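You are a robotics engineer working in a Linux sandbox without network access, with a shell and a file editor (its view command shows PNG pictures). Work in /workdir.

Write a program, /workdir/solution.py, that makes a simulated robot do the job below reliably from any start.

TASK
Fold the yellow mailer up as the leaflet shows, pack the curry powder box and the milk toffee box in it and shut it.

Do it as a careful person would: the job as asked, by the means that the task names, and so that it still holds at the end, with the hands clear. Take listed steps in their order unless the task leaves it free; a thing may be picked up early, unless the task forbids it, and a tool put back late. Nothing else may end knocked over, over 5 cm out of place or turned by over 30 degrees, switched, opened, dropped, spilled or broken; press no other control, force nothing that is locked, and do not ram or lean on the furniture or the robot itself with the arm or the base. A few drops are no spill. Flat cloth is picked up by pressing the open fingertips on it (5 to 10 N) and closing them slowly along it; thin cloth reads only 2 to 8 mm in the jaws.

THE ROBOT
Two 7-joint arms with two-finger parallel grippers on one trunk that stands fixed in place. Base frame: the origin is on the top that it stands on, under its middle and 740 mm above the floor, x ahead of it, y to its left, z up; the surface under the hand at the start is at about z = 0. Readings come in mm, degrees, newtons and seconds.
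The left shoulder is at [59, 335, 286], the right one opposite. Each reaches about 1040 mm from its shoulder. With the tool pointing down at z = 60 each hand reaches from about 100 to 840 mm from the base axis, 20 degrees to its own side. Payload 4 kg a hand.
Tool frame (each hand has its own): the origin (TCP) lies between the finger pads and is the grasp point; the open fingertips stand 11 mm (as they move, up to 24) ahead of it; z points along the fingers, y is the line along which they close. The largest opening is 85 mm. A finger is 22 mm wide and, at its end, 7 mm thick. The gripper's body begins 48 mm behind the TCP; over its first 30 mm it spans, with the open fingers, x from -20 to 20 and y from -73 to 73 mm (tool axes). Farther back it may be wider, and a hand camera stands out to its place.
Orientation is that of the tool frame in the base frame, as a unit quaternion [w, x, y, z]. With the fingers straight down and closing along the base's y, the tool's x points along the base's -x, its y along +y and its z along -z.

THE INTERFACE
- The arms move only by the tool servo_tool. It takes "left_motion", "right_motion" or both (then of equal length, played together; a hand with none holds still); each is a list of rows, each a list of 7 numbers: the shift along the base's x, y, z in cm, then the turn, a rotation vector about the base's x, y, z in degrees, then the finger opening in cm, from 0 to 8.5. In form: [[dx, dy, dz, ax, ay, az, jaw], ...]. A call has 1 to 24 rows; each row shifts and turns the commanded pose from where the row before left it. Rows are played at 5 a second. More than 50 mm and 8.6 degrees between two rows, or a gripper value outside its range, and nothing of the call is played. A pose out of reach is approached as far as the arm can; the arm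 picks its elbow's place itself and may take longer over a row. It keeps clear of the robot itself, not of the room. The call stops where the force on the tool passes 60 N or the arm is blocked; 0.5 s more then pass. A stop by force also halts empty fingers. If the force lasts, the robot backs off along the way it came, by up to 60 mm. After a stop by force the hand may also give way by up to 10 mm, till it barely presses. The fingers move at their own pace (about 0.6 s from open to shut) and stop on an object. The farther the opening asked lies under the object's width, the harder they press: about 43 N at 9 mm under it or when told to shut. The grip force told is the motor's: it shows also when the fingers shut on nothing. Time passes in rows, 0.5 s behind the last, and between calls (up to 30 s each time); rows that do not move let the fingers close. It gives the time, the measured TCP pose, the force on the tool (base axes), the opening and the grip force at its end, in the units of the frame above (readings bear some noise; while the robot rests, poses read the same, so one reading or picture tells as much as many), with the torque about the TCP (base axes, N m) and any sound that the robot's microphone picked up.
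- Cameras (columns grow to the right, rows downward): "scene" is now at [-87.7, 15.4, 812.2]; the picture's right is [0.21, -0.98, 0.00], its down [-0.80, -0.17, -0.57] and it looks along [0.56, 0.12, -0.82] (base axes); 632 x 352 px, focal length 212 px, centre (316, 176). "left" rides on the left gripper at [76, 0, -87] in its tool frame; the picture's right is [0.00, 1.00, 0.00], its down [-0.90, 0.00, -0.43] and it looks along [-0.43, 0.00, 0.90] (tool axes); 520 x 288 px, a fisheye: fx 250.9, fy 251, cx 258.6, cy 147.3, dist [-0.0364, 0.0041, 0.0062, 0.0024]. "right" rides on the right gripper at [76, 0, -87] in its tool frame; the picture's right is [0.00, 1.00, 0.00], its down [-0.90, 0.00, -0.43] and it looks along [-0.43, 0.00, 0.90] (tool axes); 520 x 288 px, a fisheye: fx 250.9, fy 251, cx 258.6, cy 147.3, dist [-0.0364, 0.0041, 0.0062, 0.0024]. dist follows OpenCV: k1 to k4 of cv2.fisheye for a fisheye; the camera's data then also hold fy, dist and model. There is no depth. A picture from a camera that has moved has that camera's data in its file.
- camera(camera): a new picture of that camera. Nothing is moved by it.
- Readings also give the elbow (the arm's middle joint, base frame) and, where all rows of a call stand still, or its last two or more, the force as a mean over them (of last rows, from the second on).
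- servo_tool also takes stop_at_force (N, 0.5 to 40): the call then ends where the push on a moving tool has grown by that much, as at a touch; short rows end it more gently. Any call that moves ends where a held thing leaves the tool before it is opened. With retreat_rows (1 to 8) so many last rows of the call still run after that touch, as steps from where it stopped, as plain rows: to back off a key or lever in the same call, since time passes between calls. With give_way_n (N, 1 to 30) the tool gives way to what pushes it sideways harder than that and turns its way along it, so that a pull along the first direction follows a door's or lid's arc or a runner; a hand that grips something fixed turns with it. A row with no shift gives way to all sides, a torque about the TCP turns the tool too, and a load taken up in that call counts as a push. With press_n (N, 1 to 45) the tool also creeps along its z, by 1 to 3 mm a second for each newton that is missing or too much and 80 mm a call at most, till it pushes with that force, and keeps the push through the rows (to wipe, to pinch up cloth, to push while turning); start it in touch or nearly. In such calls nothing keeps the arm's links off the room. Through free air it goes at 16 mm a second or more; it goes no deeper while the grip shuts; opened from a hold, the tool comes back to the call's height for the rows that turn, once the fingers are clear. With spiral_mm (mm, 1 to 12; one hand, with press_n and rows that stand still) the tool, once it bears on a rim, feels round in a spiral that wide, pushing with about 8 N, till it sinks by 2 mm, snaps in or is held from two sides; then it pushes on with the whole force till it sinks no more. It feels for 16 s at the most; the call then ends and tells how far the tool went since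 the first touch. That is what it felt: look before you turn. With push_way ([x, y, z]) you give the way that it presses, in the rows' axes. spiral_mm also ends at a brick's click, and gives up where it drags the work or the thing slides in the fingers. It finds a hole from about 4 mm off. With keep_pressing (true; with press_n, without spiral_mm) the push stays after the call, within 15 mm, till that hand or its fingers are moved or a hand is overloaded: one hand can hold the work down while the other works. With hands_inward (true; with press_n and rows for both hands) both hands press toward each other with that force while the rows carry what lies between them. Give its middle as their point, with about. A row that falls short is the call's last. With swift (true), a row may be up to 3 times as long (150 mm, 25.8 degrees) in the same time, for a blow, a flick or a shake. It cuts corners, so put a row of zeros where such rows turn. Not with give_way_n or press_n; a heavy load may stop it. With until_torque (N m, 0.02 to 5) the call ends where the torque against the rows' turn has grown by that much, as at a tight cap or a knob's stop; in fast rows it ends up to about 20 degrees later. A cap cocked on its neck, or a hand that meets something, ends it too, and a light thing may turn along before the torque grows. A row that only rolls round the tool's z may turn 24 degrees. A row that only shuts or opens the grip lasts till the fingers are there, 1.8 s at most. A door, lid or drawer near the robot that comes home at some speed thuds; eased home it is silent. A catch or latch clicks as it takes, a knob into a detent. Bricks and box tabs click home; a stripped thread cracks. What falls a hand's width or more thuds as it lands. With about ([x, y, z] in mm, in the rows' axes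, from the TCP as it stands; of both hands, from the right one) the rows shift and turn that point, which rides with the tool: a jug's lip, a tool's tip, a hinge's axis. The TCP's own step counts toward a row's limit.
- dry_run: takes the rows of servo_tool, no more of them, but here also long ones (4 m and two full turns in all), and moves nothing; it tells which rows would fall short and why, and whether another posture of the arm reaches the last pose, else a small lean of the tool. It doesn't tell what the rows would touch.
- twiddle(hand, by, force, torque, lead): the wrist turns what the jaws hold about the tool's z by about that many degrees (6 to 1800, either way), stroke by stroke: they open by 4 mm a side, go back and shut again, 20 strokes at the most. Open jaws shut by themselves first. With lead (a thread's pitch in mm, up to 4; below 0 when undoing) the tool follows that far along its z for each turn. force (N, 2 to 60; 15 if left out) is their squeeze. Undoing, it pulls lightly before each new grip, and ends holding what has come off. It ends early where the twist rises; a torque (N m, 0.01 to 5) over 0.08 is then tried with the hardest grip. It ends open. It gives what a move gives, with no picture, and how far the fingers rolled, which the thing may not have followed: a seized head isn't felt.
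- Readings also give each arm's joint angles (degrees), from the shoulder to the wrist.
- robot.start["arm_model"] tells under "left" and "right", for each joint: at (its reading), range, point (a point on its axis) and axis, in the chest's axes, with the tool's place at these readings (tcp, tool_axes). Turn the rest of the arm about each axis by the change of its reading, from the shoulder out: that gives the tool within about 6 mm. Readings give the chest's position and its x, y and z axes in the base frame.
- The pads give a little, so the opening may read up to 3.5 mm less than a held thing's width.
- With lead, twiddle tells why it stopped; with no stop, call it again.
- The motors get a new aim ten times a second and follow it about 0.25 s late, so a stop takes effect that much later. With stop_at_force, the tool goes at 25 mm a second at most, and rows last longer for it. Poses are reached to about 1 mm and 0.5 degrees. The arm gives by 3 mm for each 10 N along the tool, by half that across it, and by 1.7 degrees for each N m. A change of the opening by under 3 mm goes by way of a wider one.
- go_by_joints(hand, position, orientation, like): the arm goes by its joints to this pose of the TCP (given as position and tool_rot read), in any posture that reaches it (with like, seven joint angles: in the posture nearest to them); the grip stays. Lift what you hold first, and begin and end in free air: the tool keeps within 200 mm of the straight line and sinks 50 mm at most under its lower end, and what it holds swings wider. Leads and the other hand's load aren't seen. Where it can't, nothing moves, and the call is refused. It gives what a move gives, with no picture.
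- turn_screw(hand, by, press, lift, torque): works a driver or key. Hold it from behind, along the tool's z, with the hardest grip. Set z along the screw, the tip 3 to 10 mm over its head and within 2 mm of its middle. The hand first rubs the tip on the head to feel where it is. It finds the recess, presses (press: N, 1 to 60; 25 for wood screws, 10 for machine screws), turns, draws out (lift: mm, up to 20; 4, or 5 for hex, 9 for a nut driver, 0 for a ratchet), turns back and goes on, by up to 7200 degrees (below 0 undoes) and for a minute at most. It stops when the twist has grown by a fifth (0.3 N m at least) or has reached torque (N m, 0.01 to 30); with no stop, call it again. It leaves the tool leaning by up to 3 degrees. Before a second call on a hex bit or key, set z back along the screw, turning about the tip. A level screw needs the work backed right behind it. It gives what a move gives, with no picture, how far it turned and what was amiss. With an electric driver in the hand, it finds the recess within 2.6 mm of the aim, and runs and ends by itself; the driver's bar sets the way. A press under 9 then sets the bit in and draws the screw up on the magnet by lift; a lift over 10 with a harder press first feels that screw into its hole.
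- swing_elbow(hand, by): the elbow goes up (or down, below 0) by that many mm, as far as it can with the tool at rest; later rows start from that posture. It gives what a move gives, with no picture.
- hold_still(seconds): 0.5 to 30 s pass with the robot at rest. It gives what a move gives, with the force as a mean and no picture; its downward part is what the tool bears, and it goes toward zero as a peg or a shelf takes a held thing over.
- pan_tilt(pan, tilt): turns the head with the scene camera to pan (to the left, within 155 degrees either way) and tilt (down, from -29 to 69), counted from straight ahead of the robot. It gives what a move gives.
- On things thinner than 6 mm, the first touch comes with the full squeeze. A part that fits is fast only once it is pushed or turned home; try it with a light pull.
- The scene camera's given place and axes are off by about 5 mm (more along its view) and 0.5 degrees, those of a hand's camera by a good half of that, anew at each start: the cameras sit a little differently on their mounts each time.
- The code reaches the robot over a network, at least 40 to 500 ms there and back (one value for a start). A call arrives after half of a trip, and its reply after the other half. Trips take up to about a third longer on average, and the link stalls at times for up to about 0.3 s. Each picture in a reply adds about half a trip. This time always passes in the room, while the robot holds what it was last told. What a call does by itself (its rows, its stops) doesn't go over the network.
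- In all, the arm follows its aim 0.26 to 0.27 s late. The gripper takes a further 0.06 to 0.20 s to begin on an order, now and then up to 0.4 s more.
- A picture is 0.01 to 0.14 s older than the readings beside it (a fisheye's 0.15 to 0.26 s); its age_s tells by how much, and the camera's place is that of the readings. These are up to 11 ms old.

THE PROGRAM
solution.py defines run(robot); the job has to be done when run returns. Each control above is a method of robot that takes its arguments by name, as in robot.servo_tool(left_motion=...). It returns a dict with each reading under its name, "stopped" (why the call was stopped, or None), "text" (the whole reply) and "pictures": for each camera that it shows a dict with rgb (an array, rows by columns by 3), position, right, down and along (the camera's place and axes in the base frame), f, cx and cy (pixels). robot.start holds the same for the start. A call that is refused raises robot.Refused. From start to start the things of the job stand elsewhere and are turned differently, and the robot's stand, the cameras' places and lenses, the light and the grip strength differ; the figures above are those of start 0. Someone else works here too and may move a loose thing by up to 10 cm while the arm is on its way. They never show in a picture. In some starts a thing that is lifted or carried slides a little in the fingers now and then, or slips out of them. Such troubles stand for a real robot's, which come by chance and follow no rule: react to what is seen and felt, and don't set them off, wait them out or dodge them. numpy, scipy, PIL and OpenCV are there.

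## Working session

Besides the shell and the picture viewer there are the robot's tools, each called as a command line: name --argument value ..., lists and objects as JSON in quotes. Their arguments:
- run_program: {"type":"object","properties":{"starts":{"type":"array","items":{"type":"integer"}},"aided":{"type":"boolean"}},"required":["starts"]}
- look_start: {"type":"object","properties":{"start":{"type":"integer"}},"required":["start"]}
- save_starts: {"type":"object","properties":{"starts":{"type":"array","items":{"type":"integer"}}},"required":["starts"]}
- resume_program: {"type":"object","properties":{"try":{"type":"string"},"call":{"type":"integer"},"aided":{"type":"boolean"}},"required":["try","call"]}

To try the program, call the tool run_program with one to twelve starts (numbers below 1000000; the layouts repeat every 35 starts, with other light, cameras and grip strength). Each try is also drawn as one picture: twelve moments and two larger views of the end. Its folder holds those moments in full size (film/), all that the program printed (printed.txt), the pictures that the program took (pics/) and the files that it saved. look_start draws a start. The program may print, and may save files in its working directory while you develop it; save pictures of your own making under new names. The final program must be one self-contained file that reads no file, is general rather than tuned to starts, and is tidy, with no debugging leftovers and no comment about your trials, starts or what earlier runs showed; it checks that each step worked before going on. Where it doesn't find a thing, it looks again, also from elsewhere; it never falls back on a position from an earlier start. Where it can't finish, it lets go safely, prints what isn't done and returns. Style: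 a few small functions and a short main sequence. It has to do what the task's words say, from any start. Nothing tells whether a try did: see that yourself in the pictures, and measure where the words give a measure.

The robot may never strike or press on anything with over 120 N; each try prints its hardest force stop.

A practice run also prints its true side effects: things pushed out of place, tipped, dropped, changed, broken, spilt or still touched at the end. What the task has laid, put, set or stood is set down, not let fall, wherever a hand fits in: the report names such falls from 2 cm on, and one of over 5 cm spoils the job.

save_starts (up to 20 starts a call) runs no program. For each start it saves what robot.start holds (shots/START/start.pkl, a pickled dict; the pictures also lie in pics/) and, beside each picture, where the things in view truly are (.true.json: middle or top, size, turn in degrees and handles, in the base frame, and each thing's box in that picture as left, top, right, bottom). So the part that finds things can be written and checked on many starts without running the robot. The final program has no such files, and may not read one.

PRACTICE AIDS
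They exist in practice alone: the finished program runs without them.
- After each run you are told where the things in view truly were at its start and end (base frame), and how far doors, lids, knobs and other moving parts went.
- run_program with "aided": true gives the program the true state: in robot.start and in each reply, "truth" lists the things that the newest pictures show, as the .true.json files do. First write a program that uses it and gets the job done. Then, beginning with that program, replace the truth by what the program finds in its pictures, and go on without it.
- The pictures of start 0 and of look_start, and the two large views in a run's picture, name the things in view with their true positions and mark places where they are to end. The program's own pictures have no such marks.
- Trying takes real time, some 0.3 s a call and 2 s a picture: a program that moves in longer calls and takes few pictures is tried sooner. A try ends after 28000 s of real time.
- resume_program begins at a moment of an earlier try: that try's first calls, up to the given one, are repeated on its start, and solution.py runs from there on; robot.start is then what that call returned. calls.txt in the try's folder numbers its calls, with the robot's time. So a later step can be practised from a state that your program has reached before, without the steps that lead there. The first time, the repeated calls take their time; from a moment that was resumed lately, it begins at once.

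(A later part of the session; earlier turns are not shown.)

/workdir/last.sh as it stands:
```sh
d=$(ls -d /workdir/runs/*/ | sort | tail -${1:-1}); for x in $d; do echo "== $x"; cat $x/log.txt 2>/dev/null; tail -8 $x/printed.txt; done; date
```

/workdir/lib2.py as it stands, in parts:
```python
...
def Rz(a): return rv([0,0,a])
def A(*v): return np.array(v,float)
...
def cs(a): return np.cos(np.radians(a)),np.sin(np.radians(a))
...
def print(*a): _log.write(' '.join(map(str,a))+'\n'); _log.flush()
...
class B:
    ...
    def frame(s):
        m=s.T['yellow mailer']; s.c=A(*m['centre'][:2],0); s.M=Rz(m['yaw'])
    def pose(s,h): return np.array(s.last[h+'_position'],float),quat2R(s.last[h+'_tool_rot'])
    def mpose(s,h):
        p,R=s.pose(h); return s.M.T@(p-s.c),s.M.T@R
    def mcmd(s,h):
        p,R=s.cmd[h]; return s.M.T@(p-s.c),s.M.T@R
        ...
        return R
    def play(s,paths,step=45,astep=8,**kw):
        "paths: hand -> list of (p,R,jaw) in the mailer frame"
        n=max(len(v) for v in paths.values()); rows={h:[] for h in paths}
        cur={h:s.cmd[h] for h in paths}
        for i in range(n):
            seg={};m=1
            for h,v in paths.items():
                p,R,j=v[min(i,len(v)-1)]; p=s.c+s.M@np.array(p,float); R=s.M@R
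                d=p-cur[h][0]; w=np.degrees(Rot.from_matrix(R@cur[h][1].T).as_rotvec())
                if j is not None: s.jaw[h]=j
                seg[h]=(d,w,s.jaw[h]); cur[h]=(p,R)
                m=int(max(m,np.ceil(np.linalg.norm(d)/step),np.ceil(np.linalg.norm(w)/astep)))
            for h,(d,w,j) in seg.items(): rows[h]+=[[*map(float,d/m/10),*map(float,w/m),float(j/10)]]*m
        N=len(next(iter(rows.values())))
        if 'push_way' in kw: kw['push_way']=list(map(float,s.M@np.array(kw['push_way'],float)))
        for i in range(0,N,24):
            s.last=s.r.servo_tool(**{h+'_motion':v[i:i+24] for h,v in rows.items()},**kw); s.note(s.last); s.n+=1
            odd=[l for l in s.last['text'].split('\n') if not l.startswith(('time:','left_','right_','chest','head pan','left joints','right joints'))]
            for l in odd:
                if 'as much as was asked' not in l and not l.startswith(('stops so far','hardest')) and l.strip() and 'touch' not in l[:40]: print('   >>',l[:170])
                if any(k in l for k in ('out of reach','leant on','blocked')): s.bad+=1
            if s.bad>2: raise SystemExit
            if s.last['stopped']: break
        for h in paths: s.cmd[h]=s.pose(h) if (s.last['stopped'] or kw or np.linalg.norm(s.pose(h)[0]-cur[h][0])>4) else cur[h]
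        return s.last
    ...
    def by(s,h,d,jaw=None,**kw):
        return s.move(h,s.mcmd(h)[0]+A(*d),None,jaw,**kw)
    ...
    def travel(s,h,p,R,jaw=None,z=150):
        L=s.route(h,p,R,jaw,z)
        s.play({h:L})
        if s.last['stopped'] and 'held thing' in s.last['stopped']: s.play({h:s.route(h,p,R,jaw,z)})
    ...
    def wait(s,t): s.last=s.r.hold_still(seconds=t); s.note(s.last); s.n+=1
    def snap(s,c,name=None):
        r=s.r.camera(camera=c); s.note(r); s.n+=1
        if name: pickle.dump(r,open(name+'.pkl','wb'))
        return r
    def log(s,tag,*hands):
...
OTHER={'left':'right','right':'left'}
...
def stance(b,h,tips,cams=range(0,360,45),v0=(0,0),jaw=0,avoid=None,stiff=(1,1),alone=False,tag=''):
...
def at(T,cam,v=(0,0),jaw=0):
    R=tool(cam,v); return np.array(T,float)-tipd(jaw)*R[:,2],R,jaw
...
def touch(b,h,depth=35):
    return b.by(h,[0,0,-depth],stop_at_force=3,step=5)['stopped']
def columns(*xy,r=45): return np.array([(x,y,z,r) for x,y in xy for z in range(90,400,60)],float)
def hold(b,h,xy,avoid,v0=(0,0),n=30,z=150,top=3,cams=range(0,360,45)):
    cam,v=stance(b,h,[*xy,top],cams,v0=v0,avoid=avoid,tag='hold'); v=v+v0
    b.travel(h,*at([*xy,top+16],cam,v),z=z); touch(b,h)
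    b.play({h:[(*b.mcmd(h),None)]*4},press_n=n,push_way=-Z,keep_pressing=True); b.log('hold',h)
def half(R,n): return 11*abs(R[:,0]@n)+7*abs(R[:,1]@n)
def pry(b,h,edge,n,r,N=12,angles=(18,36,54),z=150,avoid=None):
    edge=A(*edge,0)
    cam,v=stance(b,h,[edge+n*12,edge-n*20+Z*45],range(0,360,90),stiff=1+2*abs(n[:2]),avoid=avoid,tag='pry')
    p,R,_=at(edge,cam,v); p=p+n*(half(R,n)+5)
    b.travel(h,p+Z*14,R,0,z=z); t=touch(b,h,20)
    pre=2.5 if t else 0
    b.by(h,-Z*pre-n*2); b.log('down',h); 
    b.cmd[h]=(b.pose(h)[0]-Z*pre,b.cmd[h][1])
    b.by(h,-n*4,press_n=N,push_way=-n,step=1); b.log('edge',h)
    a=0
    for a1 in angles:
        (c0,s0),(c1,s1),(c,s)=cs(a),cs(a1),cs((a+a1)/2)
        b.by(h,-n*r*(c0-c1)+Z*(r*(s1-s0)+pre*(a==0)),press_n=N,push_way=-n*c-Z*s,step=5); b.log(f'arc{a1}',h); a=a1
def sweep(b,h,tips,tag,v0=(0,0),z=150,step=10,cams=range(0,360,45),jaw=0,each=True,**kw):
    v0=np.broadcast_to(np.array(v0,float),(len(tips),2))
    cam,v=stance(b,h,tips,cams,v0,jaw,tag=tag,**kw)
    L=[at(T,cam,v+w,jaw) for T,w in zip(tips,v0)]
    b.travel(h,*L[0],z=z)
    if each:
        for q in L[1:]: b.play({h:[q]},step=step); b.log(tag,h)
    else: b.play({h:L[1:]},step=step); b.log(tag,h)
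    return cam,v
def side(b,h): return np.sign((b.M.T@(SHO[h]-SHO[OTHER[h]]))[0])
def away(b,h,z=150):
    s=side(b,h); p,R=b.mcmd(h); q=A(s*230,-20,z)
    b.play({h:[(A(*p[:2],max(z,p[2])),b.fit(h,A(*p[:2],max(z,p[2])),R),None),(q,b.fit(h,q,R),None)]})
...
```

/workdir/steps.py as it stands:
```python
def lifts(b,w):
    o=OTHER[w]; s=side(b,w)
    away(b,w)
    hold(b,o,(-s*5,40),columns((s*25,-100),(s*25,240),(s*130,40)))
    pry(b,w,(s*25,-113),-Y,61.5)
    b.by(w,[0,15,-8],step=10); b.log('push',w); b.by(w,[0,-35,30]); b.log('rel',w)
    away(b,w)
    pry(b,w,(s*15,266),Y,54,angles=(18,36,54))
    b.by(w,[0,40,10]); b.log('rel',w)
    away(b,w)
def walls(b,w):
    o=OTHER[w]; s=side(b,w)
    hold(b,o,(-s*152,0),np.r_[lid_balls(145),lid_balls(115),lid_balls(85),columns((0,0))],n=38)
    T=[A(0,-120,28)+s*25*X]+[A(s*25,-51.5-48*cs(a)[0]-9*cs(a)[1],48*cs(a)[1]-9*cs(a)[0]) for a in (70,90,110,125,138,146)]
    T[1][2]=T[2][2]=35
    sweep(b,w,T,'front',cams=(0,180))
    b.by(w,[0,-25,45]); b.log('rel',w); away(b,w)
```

```bash
cd /workdir; ./last.sh | cut -c1-200 | head -90
```

```text
== /workdir/runs/021_start12/
  3    7.7 grip       R[212.8 219.3  22.1] f[ 0.5 -0.1  1.1] j47.8 g36 |  | m[466. 427.   2.] yaw-174
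stroke [ 466.  427. -174.] -> [ 400.  400. -174.] {'left': (array([469., 397.]), array([355., 351.]))}
 13   29.2 stroke     L[360.6 352.1  27. ] f[ 4.2  1.3 14.6] j0.0 g26 |  | m[402. 406.   2.] yaw-170
at [ 401.  406. -170.]
stroke [ 401.  406. -170.] -> [ 371.2  402.5 -135. ] {'left': (array([517., 442.]), array([394., 539.])), 'right': (array([341., 228.]), array([485., 218.]))}
 19   41.0 stroke     L[398.7 537.1  26.9] f[ 5.5 -4.6 12.6] j0.0 g26 R[480.2 225.   26.7] f[-6.5  2.9 13.5] j0.3 g26 |  | m[381. 411.   2.] yaw-137
stroke [ 381.  410. -137.] -> [ 350.  400. -110.] {'left': (array([448., 514.]), array([301., 530.])), 'right': (array([250., 308.]), array([301., 208.]))}
 25   52.0 stroke     L[305.  530.3  26.8] f[ 6.6 -3.  12. ] j0.0 g26 R[298.  216.3  26.6] f[-3.8  6.3 14.9] j0.3 g26 |  | m[336. 405.   2.] yaw-109
stroke [ 335.  403. -109.] -> [ 350.  400. -109.] {'left': (array([363., 393.]), array([389., 388.]))}
 31   60.1 stroke     L[387.1 388.5  26.7] f[-5.1  1.1 13.3] j0.0 g26 |  | m[349. 400.   2.] yaw-109
at [ 349.  400. -109.]
 33   61.1 STATION    |  | m[0. 0. 2.] yaw-109
   elbow right 16 [154.5, -5.1, 536.8] [ 74.6  52.7  17.8  72.9 -16.8  57.3 -40.5]
   stance hold right cam 45 lean [15.  0.] bad 0 {'other': 171, 'mast': 130, 'own': 600, 'table': 50, 'avoid': 86}
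 38   72.6 hold       R[ 8.2 40.  27.5] f[ 9.  -2.3 24.2] j0.3 g26 |  | m[-2.2  0.3  2. ] yaw-109
   stance pry left cam 90 lean [-10.   0.] bad 0 {'other': 35, 'mast': 271, 'own': 128, 'table': 48}
 41   79.7 down       L[ -29.6 -127.3   24.1] f[-0.7 -6.   8.4] j0.0 g29 |  | m[-3.5  0.9  2. ] yaw-109
 42   81.2 edge       L[ -28.9 -122.3   24.1] f[ -1.7 -10.7   9.2] j0.0 g26 |  | m[-3.5  0.9  2. ] yaw-109
 43   83.0 arc18      L[ -29.7 -117.5   42.2] f[-3.9 -9.4  0.5] j0.0 g26 | B=3 F=9 ro=1 | m[-4.8  4.7  4. ] yaw-109 tilt3
 44   84.5 arc36      L[ -29.4 -104.9   59.5] f[0.3 2.4 0.6] j0.0 g29 | F=8 ro=1 lo=1 | m[-5.1  5.6  2. ] yaw-108
 45   86.0 arc54      L[-29.2 -80.6  64. ] f[-0.5  0.3 -0.3] j0.0 g29 | F=8 ro=1 lo=1 | m[-5.1  5.6  2. ] yaw-108
 46   87.1 push       L[-29.6 -65.2  55.2] f[ 0.5 -0.2  0.3] j0.0 g29 | F=8 ro=1 lo=1 | m[-5.1  5.6  2. ] yaw-108
 47   88.2 rel        L[-30.3 -99.9  85.4] f[-0.1 -0.  -0.1] j0.0 g29 | F=8 ro=1 lo=1 | m[-5.1  5.6  2. ] yaw-108
   stance pry left cam 0 lean [0. 0.] bad 0 {'other': 57, 'mast': 263, 'own': 412, 'table': 49}
 51   98.6 down       L[-16.3 278.   24.3] f[-1.2  3.4  0.5] j0.0 g29 | ro=1 F=8 lo=1 | m[-6.1  5.3  2. ] yaw-108
 52  100.1 edge       L[-16.  274.2  26.2] f[-1.4 10.9  0.3] j0.0 g29 | ro=1 F=8 lo=1 | m[-6.4  3.1  2. ] yaw-108
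 53  101.6 arc18      L[-16.4 271.5  45.5] f[-0.5 11.5  0.1] j0.0 g29 | Tk=4 B=1 Lid=5 ro=1 F=8 lo=1 | m[-7.   1.8  2. ] yaw-108
 54  103.1 arc36      L[-15.9 239.7  49.4] f[-0.3 -0.9  0.1] j0.0 g29 | Tk=1 ro=1 F=8 lo=1 | m[-7.   1.8  2. ] yaw-108
 55  104.6 arc54      L[-16.1 213.4  46.5] f[-0.1 -0.4  0.8] j0.0 g29 | Tk=1 ro=1 F=8 | m[-7.   1.8  2. ] yaw-108
 56  105.6 rel        L[-14.6 253.5  57.9] f[ 0.3  0.7 -0.5] j0.0 g29 | Tk=1 ro=1 F=8 | m[-7.   1.8  2. ] yaw-108
 57  108.6 LIFTED     | ro=1 F=8 | m[-7.   1.8  2. ] yaw-108
   stance hold right cam 315 lean [15.  0.] bad 0 {'other': 161, 'mast': 116, 'own': 451, 'table': 50, 'avoid': 31}
 61  122.4 hold       R[158.9   0.6  27.4] f[13.1  1.3 35.2] j0.3 g26 | rt=-1 ri=1 F=8 | m[-8.2  2.4  2. ] yaw-108
   stance front left cam 0 lean [-5.  5.] bad 0 {'other': 72, 'mast': 267, 'own': 107, 'table': 76}
 63  127.1 front      L[-26.3 -74.3  58.7] f[ 0.6 -0.4 -0.5] j0.0 g29 | rt=-1 ri=1 F=8 | m[-8.2  2.4  2. ] yaw-108
 64  128.2 front      L[-26.2 -58.   58.1] f[ 0.7 -0.3  0.5] j0.0 g28 | rt=-1 ri=1 F=8 | m[-8.2  2.4  2. ] yaw-108
 65  129.5 front      L[-27.  -40.3  71.9] f[ 0.  -0.1 -0.2] j0.0 g29 | rt=-1 ri=1 F=8 | m[-8.2  2.4  2. ] yaw-108
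 66  130.6 front      L[-28.1 -28.8  67.3] f[-0.5  0.  -0.7] j0.0 g29 | rt=-1 ri=1 F=8 | m[-8.2  2.4  2. ] yaw-108
 67  131.7 front      L[-28.5 -19.5  61.9] f[ 0.1 -0.5 -0.4] j0.0 g29 | rt=-1 ri=1 F=8 | m[-8.2  2.4  2. ] yaw-108
 68  132.6 front      L[-28.5 -14.2  56.8] f[-0.4 -0.9 -0.2] j0.0 g29 | rt=-1 ri=1 F=8 | m[-8.2  2.4  2. ] yaw-108
 69  133.7 rel        L[-28.6 -37.3 103. ] f[-0.4 -0.9 -0.5] j0.0 g29 | rt=-1 ri=1 F=8 | m[-8.2  2.4  2. ] yaw-108
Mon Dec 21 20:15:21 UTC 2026
```

```bash
cd /workdir; sed -n 30,40p runs/021_start12/calls.txt | cut -c1-150; cat >> steps.py <<'E'
def ang(b,n): return b.T.get('yellow mailer '+n,{}).get('now',0)
def chain_h(b,links):
    a=0;z=1.5
    for n,l in links: a+=ang(b,n); z+=l*cs(a)[1]
    return z,a
CH={'F':[('front wall',61.5)],'T':[('back wall',61),('lid',99.5),('tuck flap',54)],
    'l':[('left outer wall',61),('left wall top',6.6),('left inner wall',59)],'r':[('right outer wall',61),('right wall top',6.6),('right inner wall',59)]}
def pry_slow(b,h,edge,n,r,key,N=12,cam=None,dz=4,top=40):
    edge=A(*edge,0); v=A(0,0)
    p,R,_=at(edge,cam,v); p=p+n*(half(R,n)+6)
    b.travel(h,p+Z*14,R,0); t=touch(b,h,20); b.log('touch',h)
    b.play({h:[(*b.mcmd(h),None)]*3},press_n=5,push_way=-Z); z0=b.mpose(h)[0][2]; b.log('down',h)
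    b.by(h,-n*6,press_n=N,push_way=-n,step=1); b.log('edge',h)
    z=0
    while z<top:
        b.by(h,Z*dz-n*(np.sqrt(r*r-z*z)-np.sqrt(r*r-(z+dz)**2)),press_n=N,push_way=-n,step=1.5); z+=dz
        e,a=chain_h(b,CH[key]); b.log(f'ov{e+1.5*cs(a)[0]-(b.mpose(h)[0][2]-z0):.1f}',h)
        if e<b.mpose(h)[0][2]-z0-8: break
    b.by(h,n*25+Z*10); b.log('rel',h)
E
cat lib2.py drag.py steps.py > solution.py; cat >> solution.py <<'E'
def run(robot):
    b=B(robot); b.snap('scene'); b.frame(); b.log('STATION')
    away(b,'left')
    hold(b,'right',(5,15),columns((-25,-125),(-25,240),(-130,40)),v0=(10,10))
    pry_slow(b,'left',(-25,-113),-Y,61.5,'F',cam=-90)
    away(b,'left')
    pry_slow(b,'left',(-15,266),Y,54,'T',cam=0)
E
```

```text
30 58.6 s servo_tool
31 60.1 s servo_tool
32 61.1 s servo_tool
33 61.2 s camera
34 62.8 s swing_elbow
35 65.1 s servo_tool
36 69.5 s servo_tool
37 71.1 s servo_tool
38 72.6 s servo_tool
39 77.2 s servo_tool
40 78.8 s servo_tool
```

resume_program --try "021_start12" --call 34 --aided true

```text
start 12: the program ran to its end; ended at 120 s after 26 calls; force stops 0; side effects: parcel is still touched; picture: runs/022_start12/film.png
truly, at the start (base frame, mm): yellow mailer middle [466.0, 427.0, 2.0], turned -174.0 degrees; curry powder box middle [843.0, 416.0, 9.0], turned 21.0 degrees; yellow mailer inside top [466.0, 423.0, 3.0], turned -174.0 degrees; milk toffee box middle [213.0, 219.0, 9.0], turned -95.0 degrees; leaflet middle [530.0, 46.0, 133.0], turned 180.0 degrees; yellow mailer front wall middle [457.0, 509.0, 2.0], turned to 0.0 degrees (shut 90.0, open 0.0); yellow mailer right front ear middle [350.0, 496.0, 2.0], turned to -0.0 degrees (shut 90.0, open 0.0); yellow mailer right outer wall middle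 [348.0, 414.0, 2.0], turned to -0.0 degrees (shut 90.0, open 0.0); yellow mailer right wall top middle [314.0, 411.0, 2.0], turned to -0.0 degrees (shut 90.0, open 0.0); yellow mailer back wall middle [475.0, 346.0, 2.0], turned to -0.0 degrees (shut 90.0, open 0.0); yellow mailer right back ear middle [368.0, 336.0, 2.0], turned to 0.0 degrees (shut 90.0, open 0.0); yellow mailer right inner wall middle [281.0, 407.0, 2.0], turned to -0.0 degrees (shut 90.0, open 0.0); yellow mailer left front ear middle [564.0, 519.0, 2.0], turned to -0.0 degrees (shut 90.0, open 0.0); yellow mailer left outer wall middle [584.0, 440.0, 2.0], turned to -0.0 degrees (shut 90.0, open 0.0); yellow mailer left back ear middle [581.0, 359.0, 2.0], turned to 0.0 degrees (shut 90.0, open 0.0); yellow mailer left wall top middle [618.0, 444.0, 2.0], turned to -0.0 degrees (shut 90.0, open 0.0)
truly, at the end (base frame, mm): yellow mailer middle [350.0, 409.0, 2.0], turned -109.0 degrees; curry powder box middle [843.0, 416.0, 9.0], turned 21.0 degrees; yellow mailer inside top [354.0, 408.0, 3.0], turned -109.0 degrees; milk toffee box middle [199.0, -60.0, 9.0], turned -95.0 degrees; yellow mailer back wall middle [428.0, 382.0, 2.0], turned to 0.1 degrees (shut 90.0, open 0.0); yellow mailer tuck flap middle [577.0, 332.0, 2.0], turned to 0.9 degrees (shut 90.0, open 0.0); yellow mailer front wall middle [273.0, 435.0, 2.0], turned to 0.1 degrees (shut 90.0, open 0.0); yellow mailer right outer wall middle [312.0, 296.0, 2.0], turned to 0.1 degrees (shut 90.0, open 0.0); yellow mailer right back ear middle [392.0, 281.0, 2.0], turned to 0.3 degrees (shut 90.0, open 0.0); yellow mailer left outer wall middle [389.0, 522.0, 2.0], turned to 0.1 degrees (shut 90.0, open 0.0); yellow mailer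 left back ear middle [461.0, 485.0, 2.0], turned to 0.2 degrees (shut 90.0, open 0.0); yellow mailer lid middle [504.0, 356.0, 2.0], turned to -0.1 degrees (shut 90.0, open 0.0); yellow mailer right front ear middle [240.0, 333.0, 2.0], turned to 0.2 degrees (shut 90.0, open 0.0); yellow mailer right wall top middle [301.0, 264.0, 2.0], turned to -0.2 degrees (shut 90.0, open 0.0); yellow mailer left front ear middle [309.0, 537.0, 2.0], turned to 0.1 degrees (shut 90.0, open 0.0); yellow mailer left lid wing middle [536.0, 450.0, 2.0], turned to 0.2 degrees (shut 90.0, open 0.0)
truly, parts that move: yellow mailer front wall turns from 90 (shut) to 0 (open) degrees: 0 at the start, 0 to 0.1 on the way, 0.1 at the end; yellow mailer right front ear turns from 90 (shut) to 0 (open) degrees: -0 at the start, -0 to 0.2 on the way, 0.2 at the end; yellow mailer right outer wall turns from 90 (shut) to 0 (open) degrees: -0 at the start, -0 to 0.1 on the way, 0.1 at the end; yellow mailer right wall top turns from 90 (shut) to 0 (open) degrees: -0 at the start, -0.2 to -0 on the way, -0.2 at the end; yellow mailer back wall turns from 90 (shut) to 0 (open) degrees: -0 at the start, -0.1 to 0.5 on the way, 0.1 at the end; yellow mailer right back ear turns from 90 (shut) to 0 (open) degrees: 0 at the start, 0 to 0.3 on the way, 0.3 at the end; yellow mailer right inner wall turns from 90 (shut) to 0 (open) degrees: -0 at the start, -0 to 0.2 on the way, 0.2 at the end; yellow mailer left front ear turns from 90 (shut) to 0 (open) degrees: -0 at the start, -0.1 to 0.1 on the way, 0.1 at the end
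```

```bash
cd /workdir; ./last.sh | cut -c1-170 | head -60
```

```text
== /workdir/runs/022_start12/
  1   61.8 STATION    |  | m[0. 0. 2.] yaw-109
   stance hold right cam 45 lean [5. 0.] bad 2 {'other': 198, 'mast': 139, 'own': 607, 'table': 49, 'avoid': 83}
  5   72.3 hold       R[ 7.8 19.2 28.4] f[ 9.4  0.2 24.5] j0.1 g26 |  | m[-2.5  1.2  2. ] yaw-109
   >> left hand out of reach, approached as far as the arm can: row 18 (row 18: joint 4, 7 at its end (1 is at the shoulder); short by 13.0 mm and 0.0 degrees)
   >> left hand out of reach, approached as far as the arm can: row 3 (row 3: joint 4, 7 at its end (1 is at the shoulder); short by 6.0 mm and 0.0 degrees)
  7   81.0 touch      L[ -28.  -127.7   42.8] f[-0.4 -0.1 -0.3] j0.0 g29 |  | m[-3.5  0.9  2. ] yaw-109
  8   82.4 down       L[ -28.8 -127.7   39.3] f[-0.1 -0.8 -0.7] j0.0 g29 |  | m[-3.5  0.9  2. ] yaw-109
  9   84.5 edge       L[-29.4 -86.5  38.8] f[-0.   0.4  0.6] j0.0 g29 |  | m[-3.5  0.9  2. ] yaw-109
 10   85.8 ov-0.1     L[-28.5 -70.9  42.5] f[ 0.2 -0.   0.7] j0.0 g28 |  | m[-3.5  0.9  2. ] yaw-109
 11   87.1 ov-4.6     L[-29. -56.  47.] f[-0.4  0.4 -0.2] j0.0 g29 |  | m[-3.5  0.9  2. ] yaw-109
 12   88.4 ov-7.8     L[-28.9 -41.6  50.2] f[-2.  -3.5 -1.1] j0.0 g29 |  | m[-3.5  0.9  2. ] yaw-109
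 13   89.4 rel        L[-27.9 -65.   60.8] f[0.3 0.3 0.4] j0.0 g29 |  | m[-3.5  0.9  2. ] yaw-109
 18  108.4 touch      L[-13.  280.4  24. ] f[-0.5  0.3 -1.2] j0.0 g28 |  | m[-4.8  1.5  2. ] yaw-109
 19  109.7 down       L[-13.  280.6  23.9] f[-1.3 -1.4  5.6] j0.0 g29 |  | m[-4.8  1.5  2. ] yaw-109
 20  111.6 edge       L[-12.8 271.9  23.9] f[-0.1 12.1  2.1] j0.0 g29 |  | m[-5.4  0.3  2. ] yaw-109
 21  112.9 ov3.1      L[-12.7 271.1  26.9] f[-0.3 11.4 -0.3] j0.0 g29 | Lid=1 | m[-5.4  0.3  2. ] yaw-109
 22  114.2 ov3.1      L[-12.9 270.7  30.4] f[-0.3 12.7  0. ] j0.0 g29 | Tk=1 Lid=2 | m[-6.3 -0.1  2. ] yaw-109
 23  115.5 ov2.9      L[-13.  270.7  34.7] f[-0.3 11.5  0.9] j0.0 g30 | Tk=2 Lid=3 | m[-6.3 -0.1  2. ] yaw-109
 24  116.8 ov3.1      L[-12.9 270.1  38.9] f[-0.2 11.8  0.5] j0.0 g29 | Tk=3 Lid=4 | m[-6. -1.  2.] yaw-109
 25  118.2 ov-11.5    L[-13.3 263.3  39.4] f[ 0.  -0.1  0.1] j0.0 g29 | Tk=1 | m[-6. -1.  2.] yaw-109
 26  119.9 rel        L[-12.7 288.8  50.7] f[-0.4  0.5  0.1] j0.0 g29 | Tk=1 | m[-6. -1.  2.] yaw-109
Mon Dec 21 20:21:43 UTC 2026
```

```bash
cd /workdir; ls runs/022_start12 runs/022_start12/pics | head -30; cat runs/022_start12/calls.txt | tail -8; grep -h "arc\|edge\|pry\|down" runs/01[0-8]*/log.txt | cut -c1-150 | head -50
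```

```text
runs/022_start12:
calls.txt
film
film.png
log.txt
pics
printed.txt
solution.py

runs/022_start12/pics:
045_scene.json
045_scene.png
53 109.7 s servo_tool
54 111.6 s servo_tool
55 112.9 s servo_tool
56 114.2 s servo_tool
57 115.5 s servo_tool
58 116.8 s servo_tool
59 118.2 s servo_tool
60 119.9 s servo_tool
 189.6 down           R [-33.3 -53.8  48.7] f[-1.   0.3 -0.1] j39.8 | F=2 rfe=1 | m[0. 0. 2.] yaw94.0 tilt0
  12.3 down           R [-225.1   24.6   91.8] f[ 0.1  0.9 -0.1] j0.0 |  | m[0. 0. 2.] yaw96.0 tilt0
  13.9 edge           R [-195.3   24.5   91.8] f[-0.6  0.5  0. ] j0.0 |  | m[0. 0. 2.] yaw96.0 tilt0
  15.4 arc10          R [-174.    24.4  101.1] f[0.  0.3 0.2] j0.0 |  | m[0. 0. 2.] yaw96.0 tilt0
  16.8 arc20          R [-151.8   24.3  105.3] f[ 0.4 -0.5 -0.6] j0.0 |  | m[0. 0. 2.] yaw96.0 tilt0
  18.7 arc35          R [-120.4   24.7  107.3] f[-0.4 -0.3  0.5] j0.0 |  | m[0. 0. 2.] yaw96.0 tilt0
  20.5 arc50          R [-92.1  24.8 103.9] f[-0.1 -1.3  0.2] j0.0 |  | m[0. 0. 2.] yaw96.0 tilt0
  22.4 arc65          R [-71.1  24.6  96.2] f[-6.1  1.2  0.3] j0.0 |  | m[0. 0. 2.] yaw96.0 tilt0
  26.2 arc80          R [-59.8  25.4  95.1] f[-17.3   1.9   2.8] j0.0 |  | m[0. 0. 2.] yaw96.0 tilt0
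  27.0 arc95          R [-59.2  25.   94.8] f[-17.8   2.    3.7] j0.0 |  | m[0. 0. 2.] yaw96.0 tilt0
  41.5 down           L [132.7 -18.5  46.3] f[ 0.5 -0.1 -0.7] j0.2 |  | m[0.1 1.  2. ] yaw96.0 tilt0
  43.1 edge           L [112.  -18.7  47.3] f[7.2 0.  3. ] j0.2 |  | m[0. 0. 2.] yaw96.0 tilt0
  45.0 arc15          L [101.6 -17.9  61.9] f[ 5.7 -0.5  0.5] j0.2 |  | m[0. 0. 2.] yaw96.0 tilt0
  46.8 arc30          L [ 90.5 -17.9  74.7] f[ 7.3 -0.8  1.2] j0.2 |  | m[0. 0. 2.] yaw96.0 tilt0
  49.1 arc50          L [ 78.1 -18.4  83.6] f[15.7 -0.5 -7.5] j0.2 |  | m[0. 0. 2.] yaw96.0 tilt0
  49.9 arc70          L [ 77.3 -18.5  83.7] f[17.1 -0.5 -6.2] j0.2 |  | m[0. 0. 2.] yaw96.0 tilt0
  66.0 down           R [ -44.  -127.2   23.9] f[-0.3 -0.6  0.9] j0.0 |  | m[0. 0. 2.] yaw96.0 tilt0
  67.7 edge           R [ -45.7 -121.2   25.2] f[ -3.  -12.7   0.7] j0.0 | F=1 | m[-0.9  1.1  2. ] yaw96.0 tilt0
  69.5 arc15          R [ -45.9 -118.5   40.8] f[ -3.7 -12.   -0.9] j0.0 | F=16 | m[-0.8  2.1  2. ] yaw96.0 tilt0
  71.3 arc30          R [ -45.8 -111.7   56.5] f[ -4.3 -11.1   2.6] j0.0 | F=32 | m[-0.8  2.1  2. ] yaw96.0 tilt0
  73.6 arc50          R [-45.3 -96.3  73.8] f[-3.7 -9.5  6.5] j0.0 | F=54 | m[-0.8  2.1  2. ] yaw96.0 tilt0
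  75.8 arc70          R [-45.2 -76.2  83.7] f[-4.2 -5.2  8. ] j0.0 | F=75 | m[-0.8  2.1  2. ] yaw96.0 tilt0
  76.7 arc90          R [-45.2 -76.2  83.7] f[-3.4 -6.1  7.3] j0.0 | F=75 | m[-0.8  2.1  2. ] yaw96.0 tilt0
  91.6 down           R [ -32.6 -103.6   35.2] f[ 0.1 -0.2  1.7] j60.2 | F=31 B=-1 | m[-0.8  2.1  2. ] yaw96.0 tilt0
 39   76.3 down       L[  16.  -121.4   25.5] f[-0.2 -2.7  8.4] j0.0 g29 |  | m[-3.5  0.7  2. ] yaw-113
 40   78.0 edge       L[  16.8 -114.4   25.5] f[ -2.7 -10.9   9.4] j0.0 g29 |  | m[-3.5  0.7  2. ] yaw-113
 41   79.7 arc15      L[  17.2 -110.2   39.9] f[-2.3 -9.4 -1.2] j0.0 g29 | F=13 | m[-3.9  1.6  2. ] yaw-112
 42   81.5 arc30      L[  17.1 -102.8   55.2] f[ -2.5 -11.6   1.8] j0.0 g29 | F=29 | m[-4.3  2.5  2. ] yaw-112
 43   83.2 arc45      L[ 16.7 -89.7  65.8] f[-2.4 -6.1 -2.8] j0.0 g29 | F=12 | m[-4.7  3.4  2. ] yaw-112
 48   89.8 down       L[ 11.9 -87.7 101.6] f[-0.9  0.5  0.1] j0.0 g29 | F=12 | m[-6.5 25.5  2. ] yaw-111
 49   91.5 edge       L[  12.  -114.2  102. ] f[-0.   0.1 -0.2] j0.0 g29 | F=12 | m[-6.5 25.5  2. ] yaw-111
 50   93.2 arc15      L[  11.8 -136.1  116. ] f[-0.5  0.3  0.1] j0.0 g29 | F=12 | m[-6.5 25.5  2. ] yaw-111
 51   94.7 arc30      L[  12.1 -156.3  122.4] f[0.2 0.2 0.1] j0.0 g29 | F=12 | m[-6.5 25.5  2. ] yaw-111
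 52   96.2 arc45      L[  12.6 -177.9  124.4] f[0.6 0.4 1. ] j0.0 g29 | F=12 | m[-6.5 25.5  2. ] yaw-111
```

```bash
cd /workdir; python3 - <<'E'
s=open('lib2.py').read()
s=s.replace("""            if s.last['stopped']: break
""","""            if s.last['stopped']: print('   STOP',s.last['stopped'][:100]) if 'stop_at_force' not in kw else 0; break
""")
open('lib2.py','w').write(s)
E
cat lib2.py drag.py steps.py > solution.py; cat >> solution.py <<'E'
def run(robot):
    b=B(robot); b.snap('scene'); b.c=A(349,400,0); b.M=Rz(-109); h='left'; b.jaw={'left':0,'right':0}
    def lg(t):
        e,a=chain_h(b,CH['T']); b.log(f'{t} ov{e+1.5*cs(a)[0]-(b.mpose(h)[0][2]-23.9):.1f} {[ang(b,n) for n,l in CH["T"]]}',h)
    for i in range(3): b.wait(3); b.snap('scene'); lg('wait')
    for i in range(14):
        b.by(h,[0,-0.35-0.08*i,2]); lg('up')
        if abs(b.last['left_ft_force'][0])<1.5: print(b.last['text'][-600:]); break
    b.snap('left')
E
```

```text
(no output)
```

resume_program --try "022_start12" --call 57 --aided true

```text
start 12: the program ran to its end; ended at 140 s after 22 calls; force stops 0; side effects: parcel is still touched; parcel flap is still touched; picture: runs/023_start12/film.png
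truly, at the start (base frame, mm): yellow mailer middle [466.0, 427.0, 2.0], turned -174.0 degrees; curry powder box middle [843.0, 416.0, 9.0], turned 21.0 degrees; yellow mailer inside top [466.0, 423.0, 3.0], turned -174.0 degrees; milk toffee box middle [213.0, 219.0, 9.0], turned -95.0 degrees; leaflet middle [530.0, 46.0, 133.0], turned 180.0 degrees; yellow mailer front wall middle [457.0, 509.0, 2.0], turned to 0.0 degrees (shut 90.0, open 0.0); yellow mailer right front ear middle [350.0, 496.0, 2.0], turned to -0.0 degrees (shut 90.0, open 0.0); yellow mailer right outer wall middle [348.0, 414.0, 2.0], turned to -0.0 degrees (shut 90.0, open 0.0); yellow mailer right wall top middle [314.0, 411.0, 2.0], turned to -0.0 degrees (shut 90.0, open 0.0); yellow mailer back wall middle [475.0, 346.0, 2.0], turned to -0.0 degrees (shut 90.0, open 0.0); yellow mailer right back ear middle [368.0, 336.0, 2.0], turned to 0.0 degrees (shut 90.0, open 0.0); yellow mailer right inner wall middle [281.0, 407.0, 2.0], turned to -0.0 degrees (shut 90.0, open 0.0); yellow mailer left front ear middle [564.0, 519.0, 2.0], turned to -0.0 degrees (shut 90.0, open 0.0); yellow mailer left outer wall middle [584.0, 440.0, 2.0], turned to -0.0 degrees (shut 90.0, open 0.0); yellow mailer left back ear middle [581.0, 359.0, 2.0], turned to 0.0 degrees (shut 90.0, open 0.0); yellow mailer left wall top middle [618.0, 444.0, 2.0], turned to -0.0 degrees (shut 90.0, open 0.0)
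truly, at the end (base frame, mm): yellow mailer middle [348.0, 411.0, 2.0], turned -109.0 degrees; curry powder box middle [843.0, 416.0, 9.0], turned 21.0 degrees; yellow mailer inside top [352.0, 409.0, 3.0], turned -109.0 degrees; milk toffee box middle [199.0, -60.0, 9.0], turned -95.0 degrees; yellow mailer tuck flap middle [570.0, 334.0, 31.0], turned to 14.2 degrees (shut 90.0, open 0.0); yellow mailer back wall middle [426.0, 384.0, 2.0], turned to 0.0 degrees (shut 90.0, open 0.0); yellow mailer front wall middle [271.0, 437.0, 2.0], turned to 0.1 degrees (shut 90.0, open 0.0); yellow mailer right outer wall middle [309.0, 298.0, 2.0], turned to 0.1 degrees (shut 90.0, open 0.0); yellow mailer lid middle [501.0, 358.0, 11.0], turned to 10.4 degrees (shut 90.0, open 0.0); yellow mailer right back ear middle [389.0, 283.0, 2.0], turned to 0.3 degrees (shut 90.0, open 0.0); yellow mailer left outer wall middle [387.0, 523.0, 2.0], turned to 0.1 degrees (shut 90.0, open 0.0); yellow mailer left back ear middle [459.0, 486.0, 2.0], turned to 0.2 degrees (shut 90.0, open 0.0); yellow mailer right front ear middle [237.0, 335.0, 2.0], turned to 0.2 degrees (shut 90.0, open 0.0); yellow mailer right wall top middle [298.0, 266.0, 2.0], turned to -0.2 degrees (shut 90.0, open 0.0); yellow mailer left lid wing middle [533.0, 452.0, 11.0], turned to 0.2 degrees (shut 90.0, open 0.0); yellow mailer left front ear middle [307.0, 539.0, 2.0], turned to 0.1 degrees (shut 90.0, open 0.0)
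truly, parts that move: yellow mailer front wall turns from 90 (shut) to 0 (open) degrees: 0 at the start, 0 to 0.1 on the way, 0.1 at the end; yellow mailer right front ear turns from 90 (shut) to 0 (open) degrees: -0 at the start, -0 to 0.2 on the way, 0.2 at the end; yellow mailer right outer wall turns from 90 (shut) to 0 (open) degrees: -0 at the start, -0 to 0.1 on the way, 0.1 at the end; yellow mailer right wall top turns from 90 (shut) to 0 (open) degrees: -0 at the start, -0.2 to -0 on the way, -0.2 at the end; yellow mailer back wall turns from 90 (shut) to 0 (open) degrees: -0 at the start, -0 to 1 on the way, 0 at the end; yellow mailer right back ear turns from 90 (shut) to 0 (open) degrees: 0 at the start, 0 to 0.3 on the way, 0.3 at the end; yellow mailer right inner wall turns from 90 (shut) to 0 (open) degrees: -0 at the start, -0 to 0.2 on the way, 0.2 at the end; yellow mailer left front ear turns from 90 (shut) to 0 (open) degrees: -0 at the start, -0 to 0.1 on the way, 0.1 at the end
```

```bash
cd /workdir; ./last.sh | cut -c1-170 | head -60
```

```text
== /workdir/runs/023_start12/
  3  118.5 wait ov3.1 [0.5, 2.7, 1.7] L[-15.7 268.6  34.5] f[-1.5 10.9  0.8] j0.0 g29 | Tk=2 Lid=3 | m[-8.8 -2.   2. ] yaw-109
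  5  122.5 wait ov3.1 [0.5, 2.7, 1.7] L[-15.7 268.4  34.5] f[-0.9 11.6  1.3] j0.0 g30 | Tk=2 Lid=3 | m[-8.5 -2.9  2. ] yaw-109
  7  126.5 wait ov3.2 [0.5, 2.7, 1.7] L[-15.7 268.3  34.4] f[-0.9 11.3  0. ] j0.0 g29 | Tk=2 Lid=3 | m[-8.5 -2.9  2. ] yaw-109
  8  127.7 up ov3.1 [0.8, 3.1, 1.7] L[-15.8 268.   36.7] f[-0.9 11.3  1. ] j0.0 g29 | Tk=2 B=1 Lid=3 | m[-9.5 -3.3  2. ] yaw-109
  9  128.6 up ov3.0 [0.9, 3.6, 2.1] L[-16.  267.8  38.9] f[-0.7 10.4  0.8] j0.0 g29 | Tk=2 B=1 Lid=4 | m[-9.5 -3.3  2. ] yaw-109
 10  129.5 up ov2.8 [0.9, 4.0, 2.5] L[-15.7 267.4  40.5] f[-0.7 11.4  1.1] j0.0 g29 | Tk=2 B=1 Lid=4 | m[-9.5 -3.3  2. ] yaw-109
 11  130.4 up ov3.2 [1.0, 4.5, 3.0] L[-15.8 267.1  42.3] f[-1.8 11.6  1.3] j0.0 g29 | Tk=3 B=1 Lid=4 | m[-9.5 -3.3  2. ] yaw-109
 12  131.3 up ov2.9 [1.0, 5.0, 3.3] L[-15.7 266.8  44.2] f[-2.6 11.8  0. ] j0.0 g29 | Tk=3 B=1 Lid=5 | m[-9.5 -3.3  2. ] yaw-109
 13  132.3 up ov3.1 [1.0, 5.7, 4.4] L[-15.8 266.2  46.8] f[-1.7 12.4  1. ] j0.0 g29 | Tk=4 B=1 Lid=6 | m[-9.5 -3.3  2. ] yaw-109
 14  133.2 up ov2.9 [1.0, 6.2, 4.8] L[-15.6 265.7  48.7] f[-0.6 13.2  1.1] j0.0 g28 | Tk=5 B=1 Lid=6 | m[-9.5 -3.3  2. ] yaw-109
 15  134.1 up ov3.0 [1.0, 6.7, 5.9] L[-15.6 265.   51. ] f[-2.8 12.9  2.8] j0.0 g29 | Tk=6 B=1 Lid=7 | m[-9.5 -3.3  2. ] yaw-109
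 16  135.0 up ov2.9 [1.0, 7.3, 6.8] L[-15.5 264.4  53.4] f[-0.2 13.1  0.6] j0.0 g29 | Tk=7 B=1 Lid=7 | m[-9.5 -3.3  2. ] yaw-109
 17  135.9 up ov3.0 [1.0, 8.1, 8.1] L[-15.4 263.5  56.6] f[-3.2 13.8  1.8] j0.0 g29 | Tk=8 B=1 Lid=8 | m[-9.5 -3.3  2. ] yaw-109
 18  136.8 up ov3.2 [0.9, 8.6, 9.7] L[-15.3 262.5  58.8] f[-0.4 14.3  2.1] j0.0 g29 | Tk=10 B=1 Lid=9 | m[-9.5 -3.3  2. ] yaw-109
 19  137.8 up ov2.8 [0.0, 9.5, 12.4] L[-15.4 261.4  60.6] f[-1.5 16.6  3.3] j0.0 g29 | Tk=12 Lid=10 | m[-9.1 -4.2  2. ] yaw-109
 20  138.7 up ov3.2 [0.0, 10.0, 13.6] L[-15.8 260.1  62.5] f[-0.6 14.3  2.8] j0.0 g29 | Tk=14 Lid=10 | m[-10.1  -4.5   2. ] yaw-109
 21  139.6 up ov2.8 [0.0, 10.4, 14.2] L[-15.8 259.6  64.4] f[-0.9 16.3  3.1] j0.0 g29 | Tk=14 Lid=10 | m[-10.1  -4.5   2. ] yaw-109
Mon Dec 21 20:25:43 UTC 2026
```

```bash
cd /workdir; python3 - <<'E'
s=open('lib2.py').read()
i=s.index('def pry(');j=s.index('def sweep(')
s=s[:i]+'''def force(b,h): return b.M.T@np.array(b.last[h+'_ft_force'])
def pry(b,h,edge,n,N=14,until=35,hmax=70,z=150,avoid=None,v0=0):
    edge=A(*edge,0); v0=-n[:2]*v0
    cam,v=stance(b,h,[edge+n*12,edge-n*10+Z*45],range(0,360,90),v0=v0,stiff=1+4*abs(n[:2]),avoid=avoid,tag='pry')
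    p,R,_=at(edge,cam,v+v0); p=p+n*(half(R,n)+7)
    b.travel(h,p+Z*16,R,0,z=z); t=touch(b,h,25); b.log('touch',h)
    if t: b.by(h,Z*(force(b,h)[2]-3)/3)
    z0=b.mpose(h)[0][2]
    b.by(h,-n*16,stop_at_force=6,step=2); b.log('edge',h)
    b.by(h,-n*(N-force(b,h)@n)/2.6); b.log('edge',h)
    a=0
    for i in range(20):
        c,s=cs(a+3); u=n*c+Z*s; f=force(b,h)
        b.by(h,(Z*c-n*s)*6-u*np.clip((N-f@u)/3,-2,3)*(i>0),keep=True); f=force(b,h); b.log('pry',h)
        if f@u<3: print('LOST'); break
        a=np.degrees(np.arctan2(f[2],f@n))+5
        if a>until+5 or b.mpose(h)[0][2]-z0>hmax: break
    b.by(h,n*25+Z*8); b.log('rel',h)
'''+s[j:]
s=s.replace("def play(s,paths,step=45,astep=8,**kw):","def play(s,paths,step=45,astep=8,keep=False,**kw):")
s=s.replace("np.linalg.norm(s.pose(h)[0]-cur[h][0])>4) else cur[h]","np.linalg.norm(s.pose(h)[0]-cur[h][0])>14) else cur[h]")
open('lib2.py','w').write(s)
s=open('steps.py').read()
s=s[s.index('def ang('):s.index('def pry_slow')]
s+='''
def arc(x,y0,sg,pts,off=8):
    "tip places that push a wall hinged at y0 (free edge toward sg) to these (angle, radius)"
    return [A(x,y0+sg*(r*cs(a)[0]+off*cs(a)[1]),1.5+r*cs(a)[1]-off*cs(a)[0]) for a,r in pts]
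def front(b,w):
    o=OTHER[w]; s=side(b,w)
    away(b,w)
    hold(b,o,(-s*15,20),columns((s*45,-125),(s*45,-70),(s*25,240),(s*130,40)),v0=(-s*10,15))
    pry(b,w,(s*45,-113),-Y,v0=3)
    T=[A(s*45,-130,6),A(s*45,-112,8)]+arc(s*45,-51.5,-1,[(35,50),(55,48),(80,48),(105,48),(125,48),(138,48),(148,48)])
    sweep(b,w,T,'front',cams=(0,180),v0=[(0,-20)]*4+[(0,-10)]*5,z=0)
    b.by(w,[0,-30,45]); b.log('rel',w); away(b,w)
def tuck(b,w):
    s=side(b,w)
    pry(b,w,(0,266),Y,v0=3)
'''
open('steps.py','w').write(s)
E
cat lib2.py drag.py steps.py > solution.py; cat >> solution.py <<'E'
def run(robot):
    b=B(robot); b.snap('scene'); b.frame(); b.log('STATION')
    front(b,'left'); tuck(b,'left')
E
```

```text
(no output)
```

resume_program --try "021_start12" --call 34 --aided true

```text
start 12: the program ran to its end; ended at 136 s after 44 calls; force stops 0; side effects: parcel is still touched; picture: runs/024_start12/film.png
truly, at the start (base frame, mm): yellow mailer middle [466.0, 427.0, 2.0], turned -174.0 degrees; curry powder box middle [843.0, 416.0, 9.0], turned 21.0 degrees; yellow mailer inside top [466.0, 423.0, 3.0], turned -174.0 degrees; milk toffee box middle [213.0, 219.0, 9.0], turned -95.0 degrees; leaflet middle [530.0, 46.0, 133.0], turned 180.0 degrees; yellow mailer front wall middle [457.0, 509.0, 2.0], turned to 0.0 degrees (shut 90.0, open 0.0); yellow mailer right front ear middle [350.0, 496.0, 2.0], turned to -0.0 degrees (shut 90.0, open 0.0); yellow mailer right outer wall middle [348.0, 414.0, 2.0], turned to -0.0 degrees (shut 90.0, open 0.0); yellow mailer right wall top middle [314.0, 411.0, 2.0], turned to -0.0 degrees (shut 90.0, open 0.0); yellow mailer back wall middle [475.0, 346.0, 2.0], turned to -0.0 degrees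 (shut 90.0, open 0.0); yellow mailer right back ear middle [368.0, 336.0, 2.0], turned to 0.0 degrees (shut 90.0, open 0.0); yellow mailer right inner wall middle [281.0, 407.0, 2.0], turned to -0.0 degrees (shut 90.0, open 0.0); yellow mailer left front ear middle [564.0, 519.0, 2.0], turned to -0.0 degrees (shut 90.0, open 0.0); yellow mailer left outer wall middle [584.0, 440.0, 2.0], turned to -0.0 degrees (shut 90.0, open 0.0); yellow mailer left back ear middle [581.0, 359.0, 2.0], turned to 0.0 degrees (shut 90.0, open 0.0); yellow mailer left wall top middle [618.0, 444.0, 2.0], turned to -0.0 degrees (shut 90.0, open 0.0)
truly, at the end (base frame, mm): yellow mailer middle [350.0, 410.0, 2.0], turned -109.0 degrees; yellow mailer inside top [354.0, 409.0, 3.0], turned -109.0 degrees; milk toffee box middle [199.0, -60.0, 9.0], turned -95.0 degrees; yellow mailer back wall middle [428.0, 384.0, 2.0], turned to 0.0 degrees (shut 90.0, open 0.0); yellow mailer tuck flap middle [576.0, 333.0, 10.0], turned to 0.7 degrees (shut 90.0, open 0.0); yellow mailer right outer wall middle [312.0, 298.0, 2.0], turned to 0.2 degrees (shut 90.0, open 0.0); yellow mailer right back ear middle [392.0, 283.0, 2.0], turned to 0.3 degrees (shut 90.0, open 0.0); yellow mailer front wall middle [273.0, 437.0, 2.0], turned to 0.0 degrees (shut 90.0, open 0.0); yellow mailer right wall top middle [301.0, 266.0, 2.0], turned to -0.2 degrees (shut 90.0, open 0.0); yellow mailer right front ear middle [239.0, 335.0, 2.0], turned to 0.2 degrees (shut 90.0, open 0.0); yellow mailer lid middle [504.0, 358.0, 5.0], turned to 3.5 degrees (shut 90.0, open 0.0); yellow mailer left back ear middle [461.0, 486.0, 2.0], turned to 0.2 degrees (shut 90.0, open 0.0); yellow mailer left outer wall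 middle [389.0, 523.0, 2.0], turned to 0.0 degrees (shut 90.0, open 0.0); yellow mailer right lid wing middle [472.0, 264.0, 5.0], turned to 0.2 degrees (shut 90.0, open 0.0); yellow mailer right inner wall middle [290.0, 234.0, 2.0], turned to 0.2 degrees (shut 90.0, open 0.0); yellow mailer left front ear middle [309.0, 538.0, 2.0], turned to 0.1 degrees (shut 90.0, open 0.0)
truly, parts that move: yellow mailer front wall turns from 90 (shut) to 0 (open) degrees: 0 at the start, 0 to 0.1 on the way, 0 at the end; yellow mailer right front ear turns from 90 (shut) to 0 (open) degrees: -0 at the start, -0 to 0.2 on the way, 0.2 at the end; yellow mailer right outer wall turns from 90 (shut) to 0 (open) degrees: -0 at the start, -0 to 0.2 on the way, 0.2 at the end; yellow mailer right wall top turns from 90 (shut) to 0 (open) degrees: -0 at the start, -0.2 to -0 on the way, -0.2 at the end; yellow mailer back wall turns from 90 (shut) to 0 (open) degrees: -0 at the start, -0 to 1.3 on the way, 0 at the end; yellow mailer right back ear turns from 90 (shut) to 0 (open) degrees: 0 at the start, 0 to 0.3 on the way, 0.3 at the end; yellow mailer right inner wall turns from 90 (shut) to 0 (open) degrees: -0 at the start, -0 to 0.2 on the way, 0.2 at the end; yellow mailer left front ear turns from 90 (shut) to 0 (open) degrees: -0 at the start, -0 to 0.1 on the way, 0.1 at the end
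```

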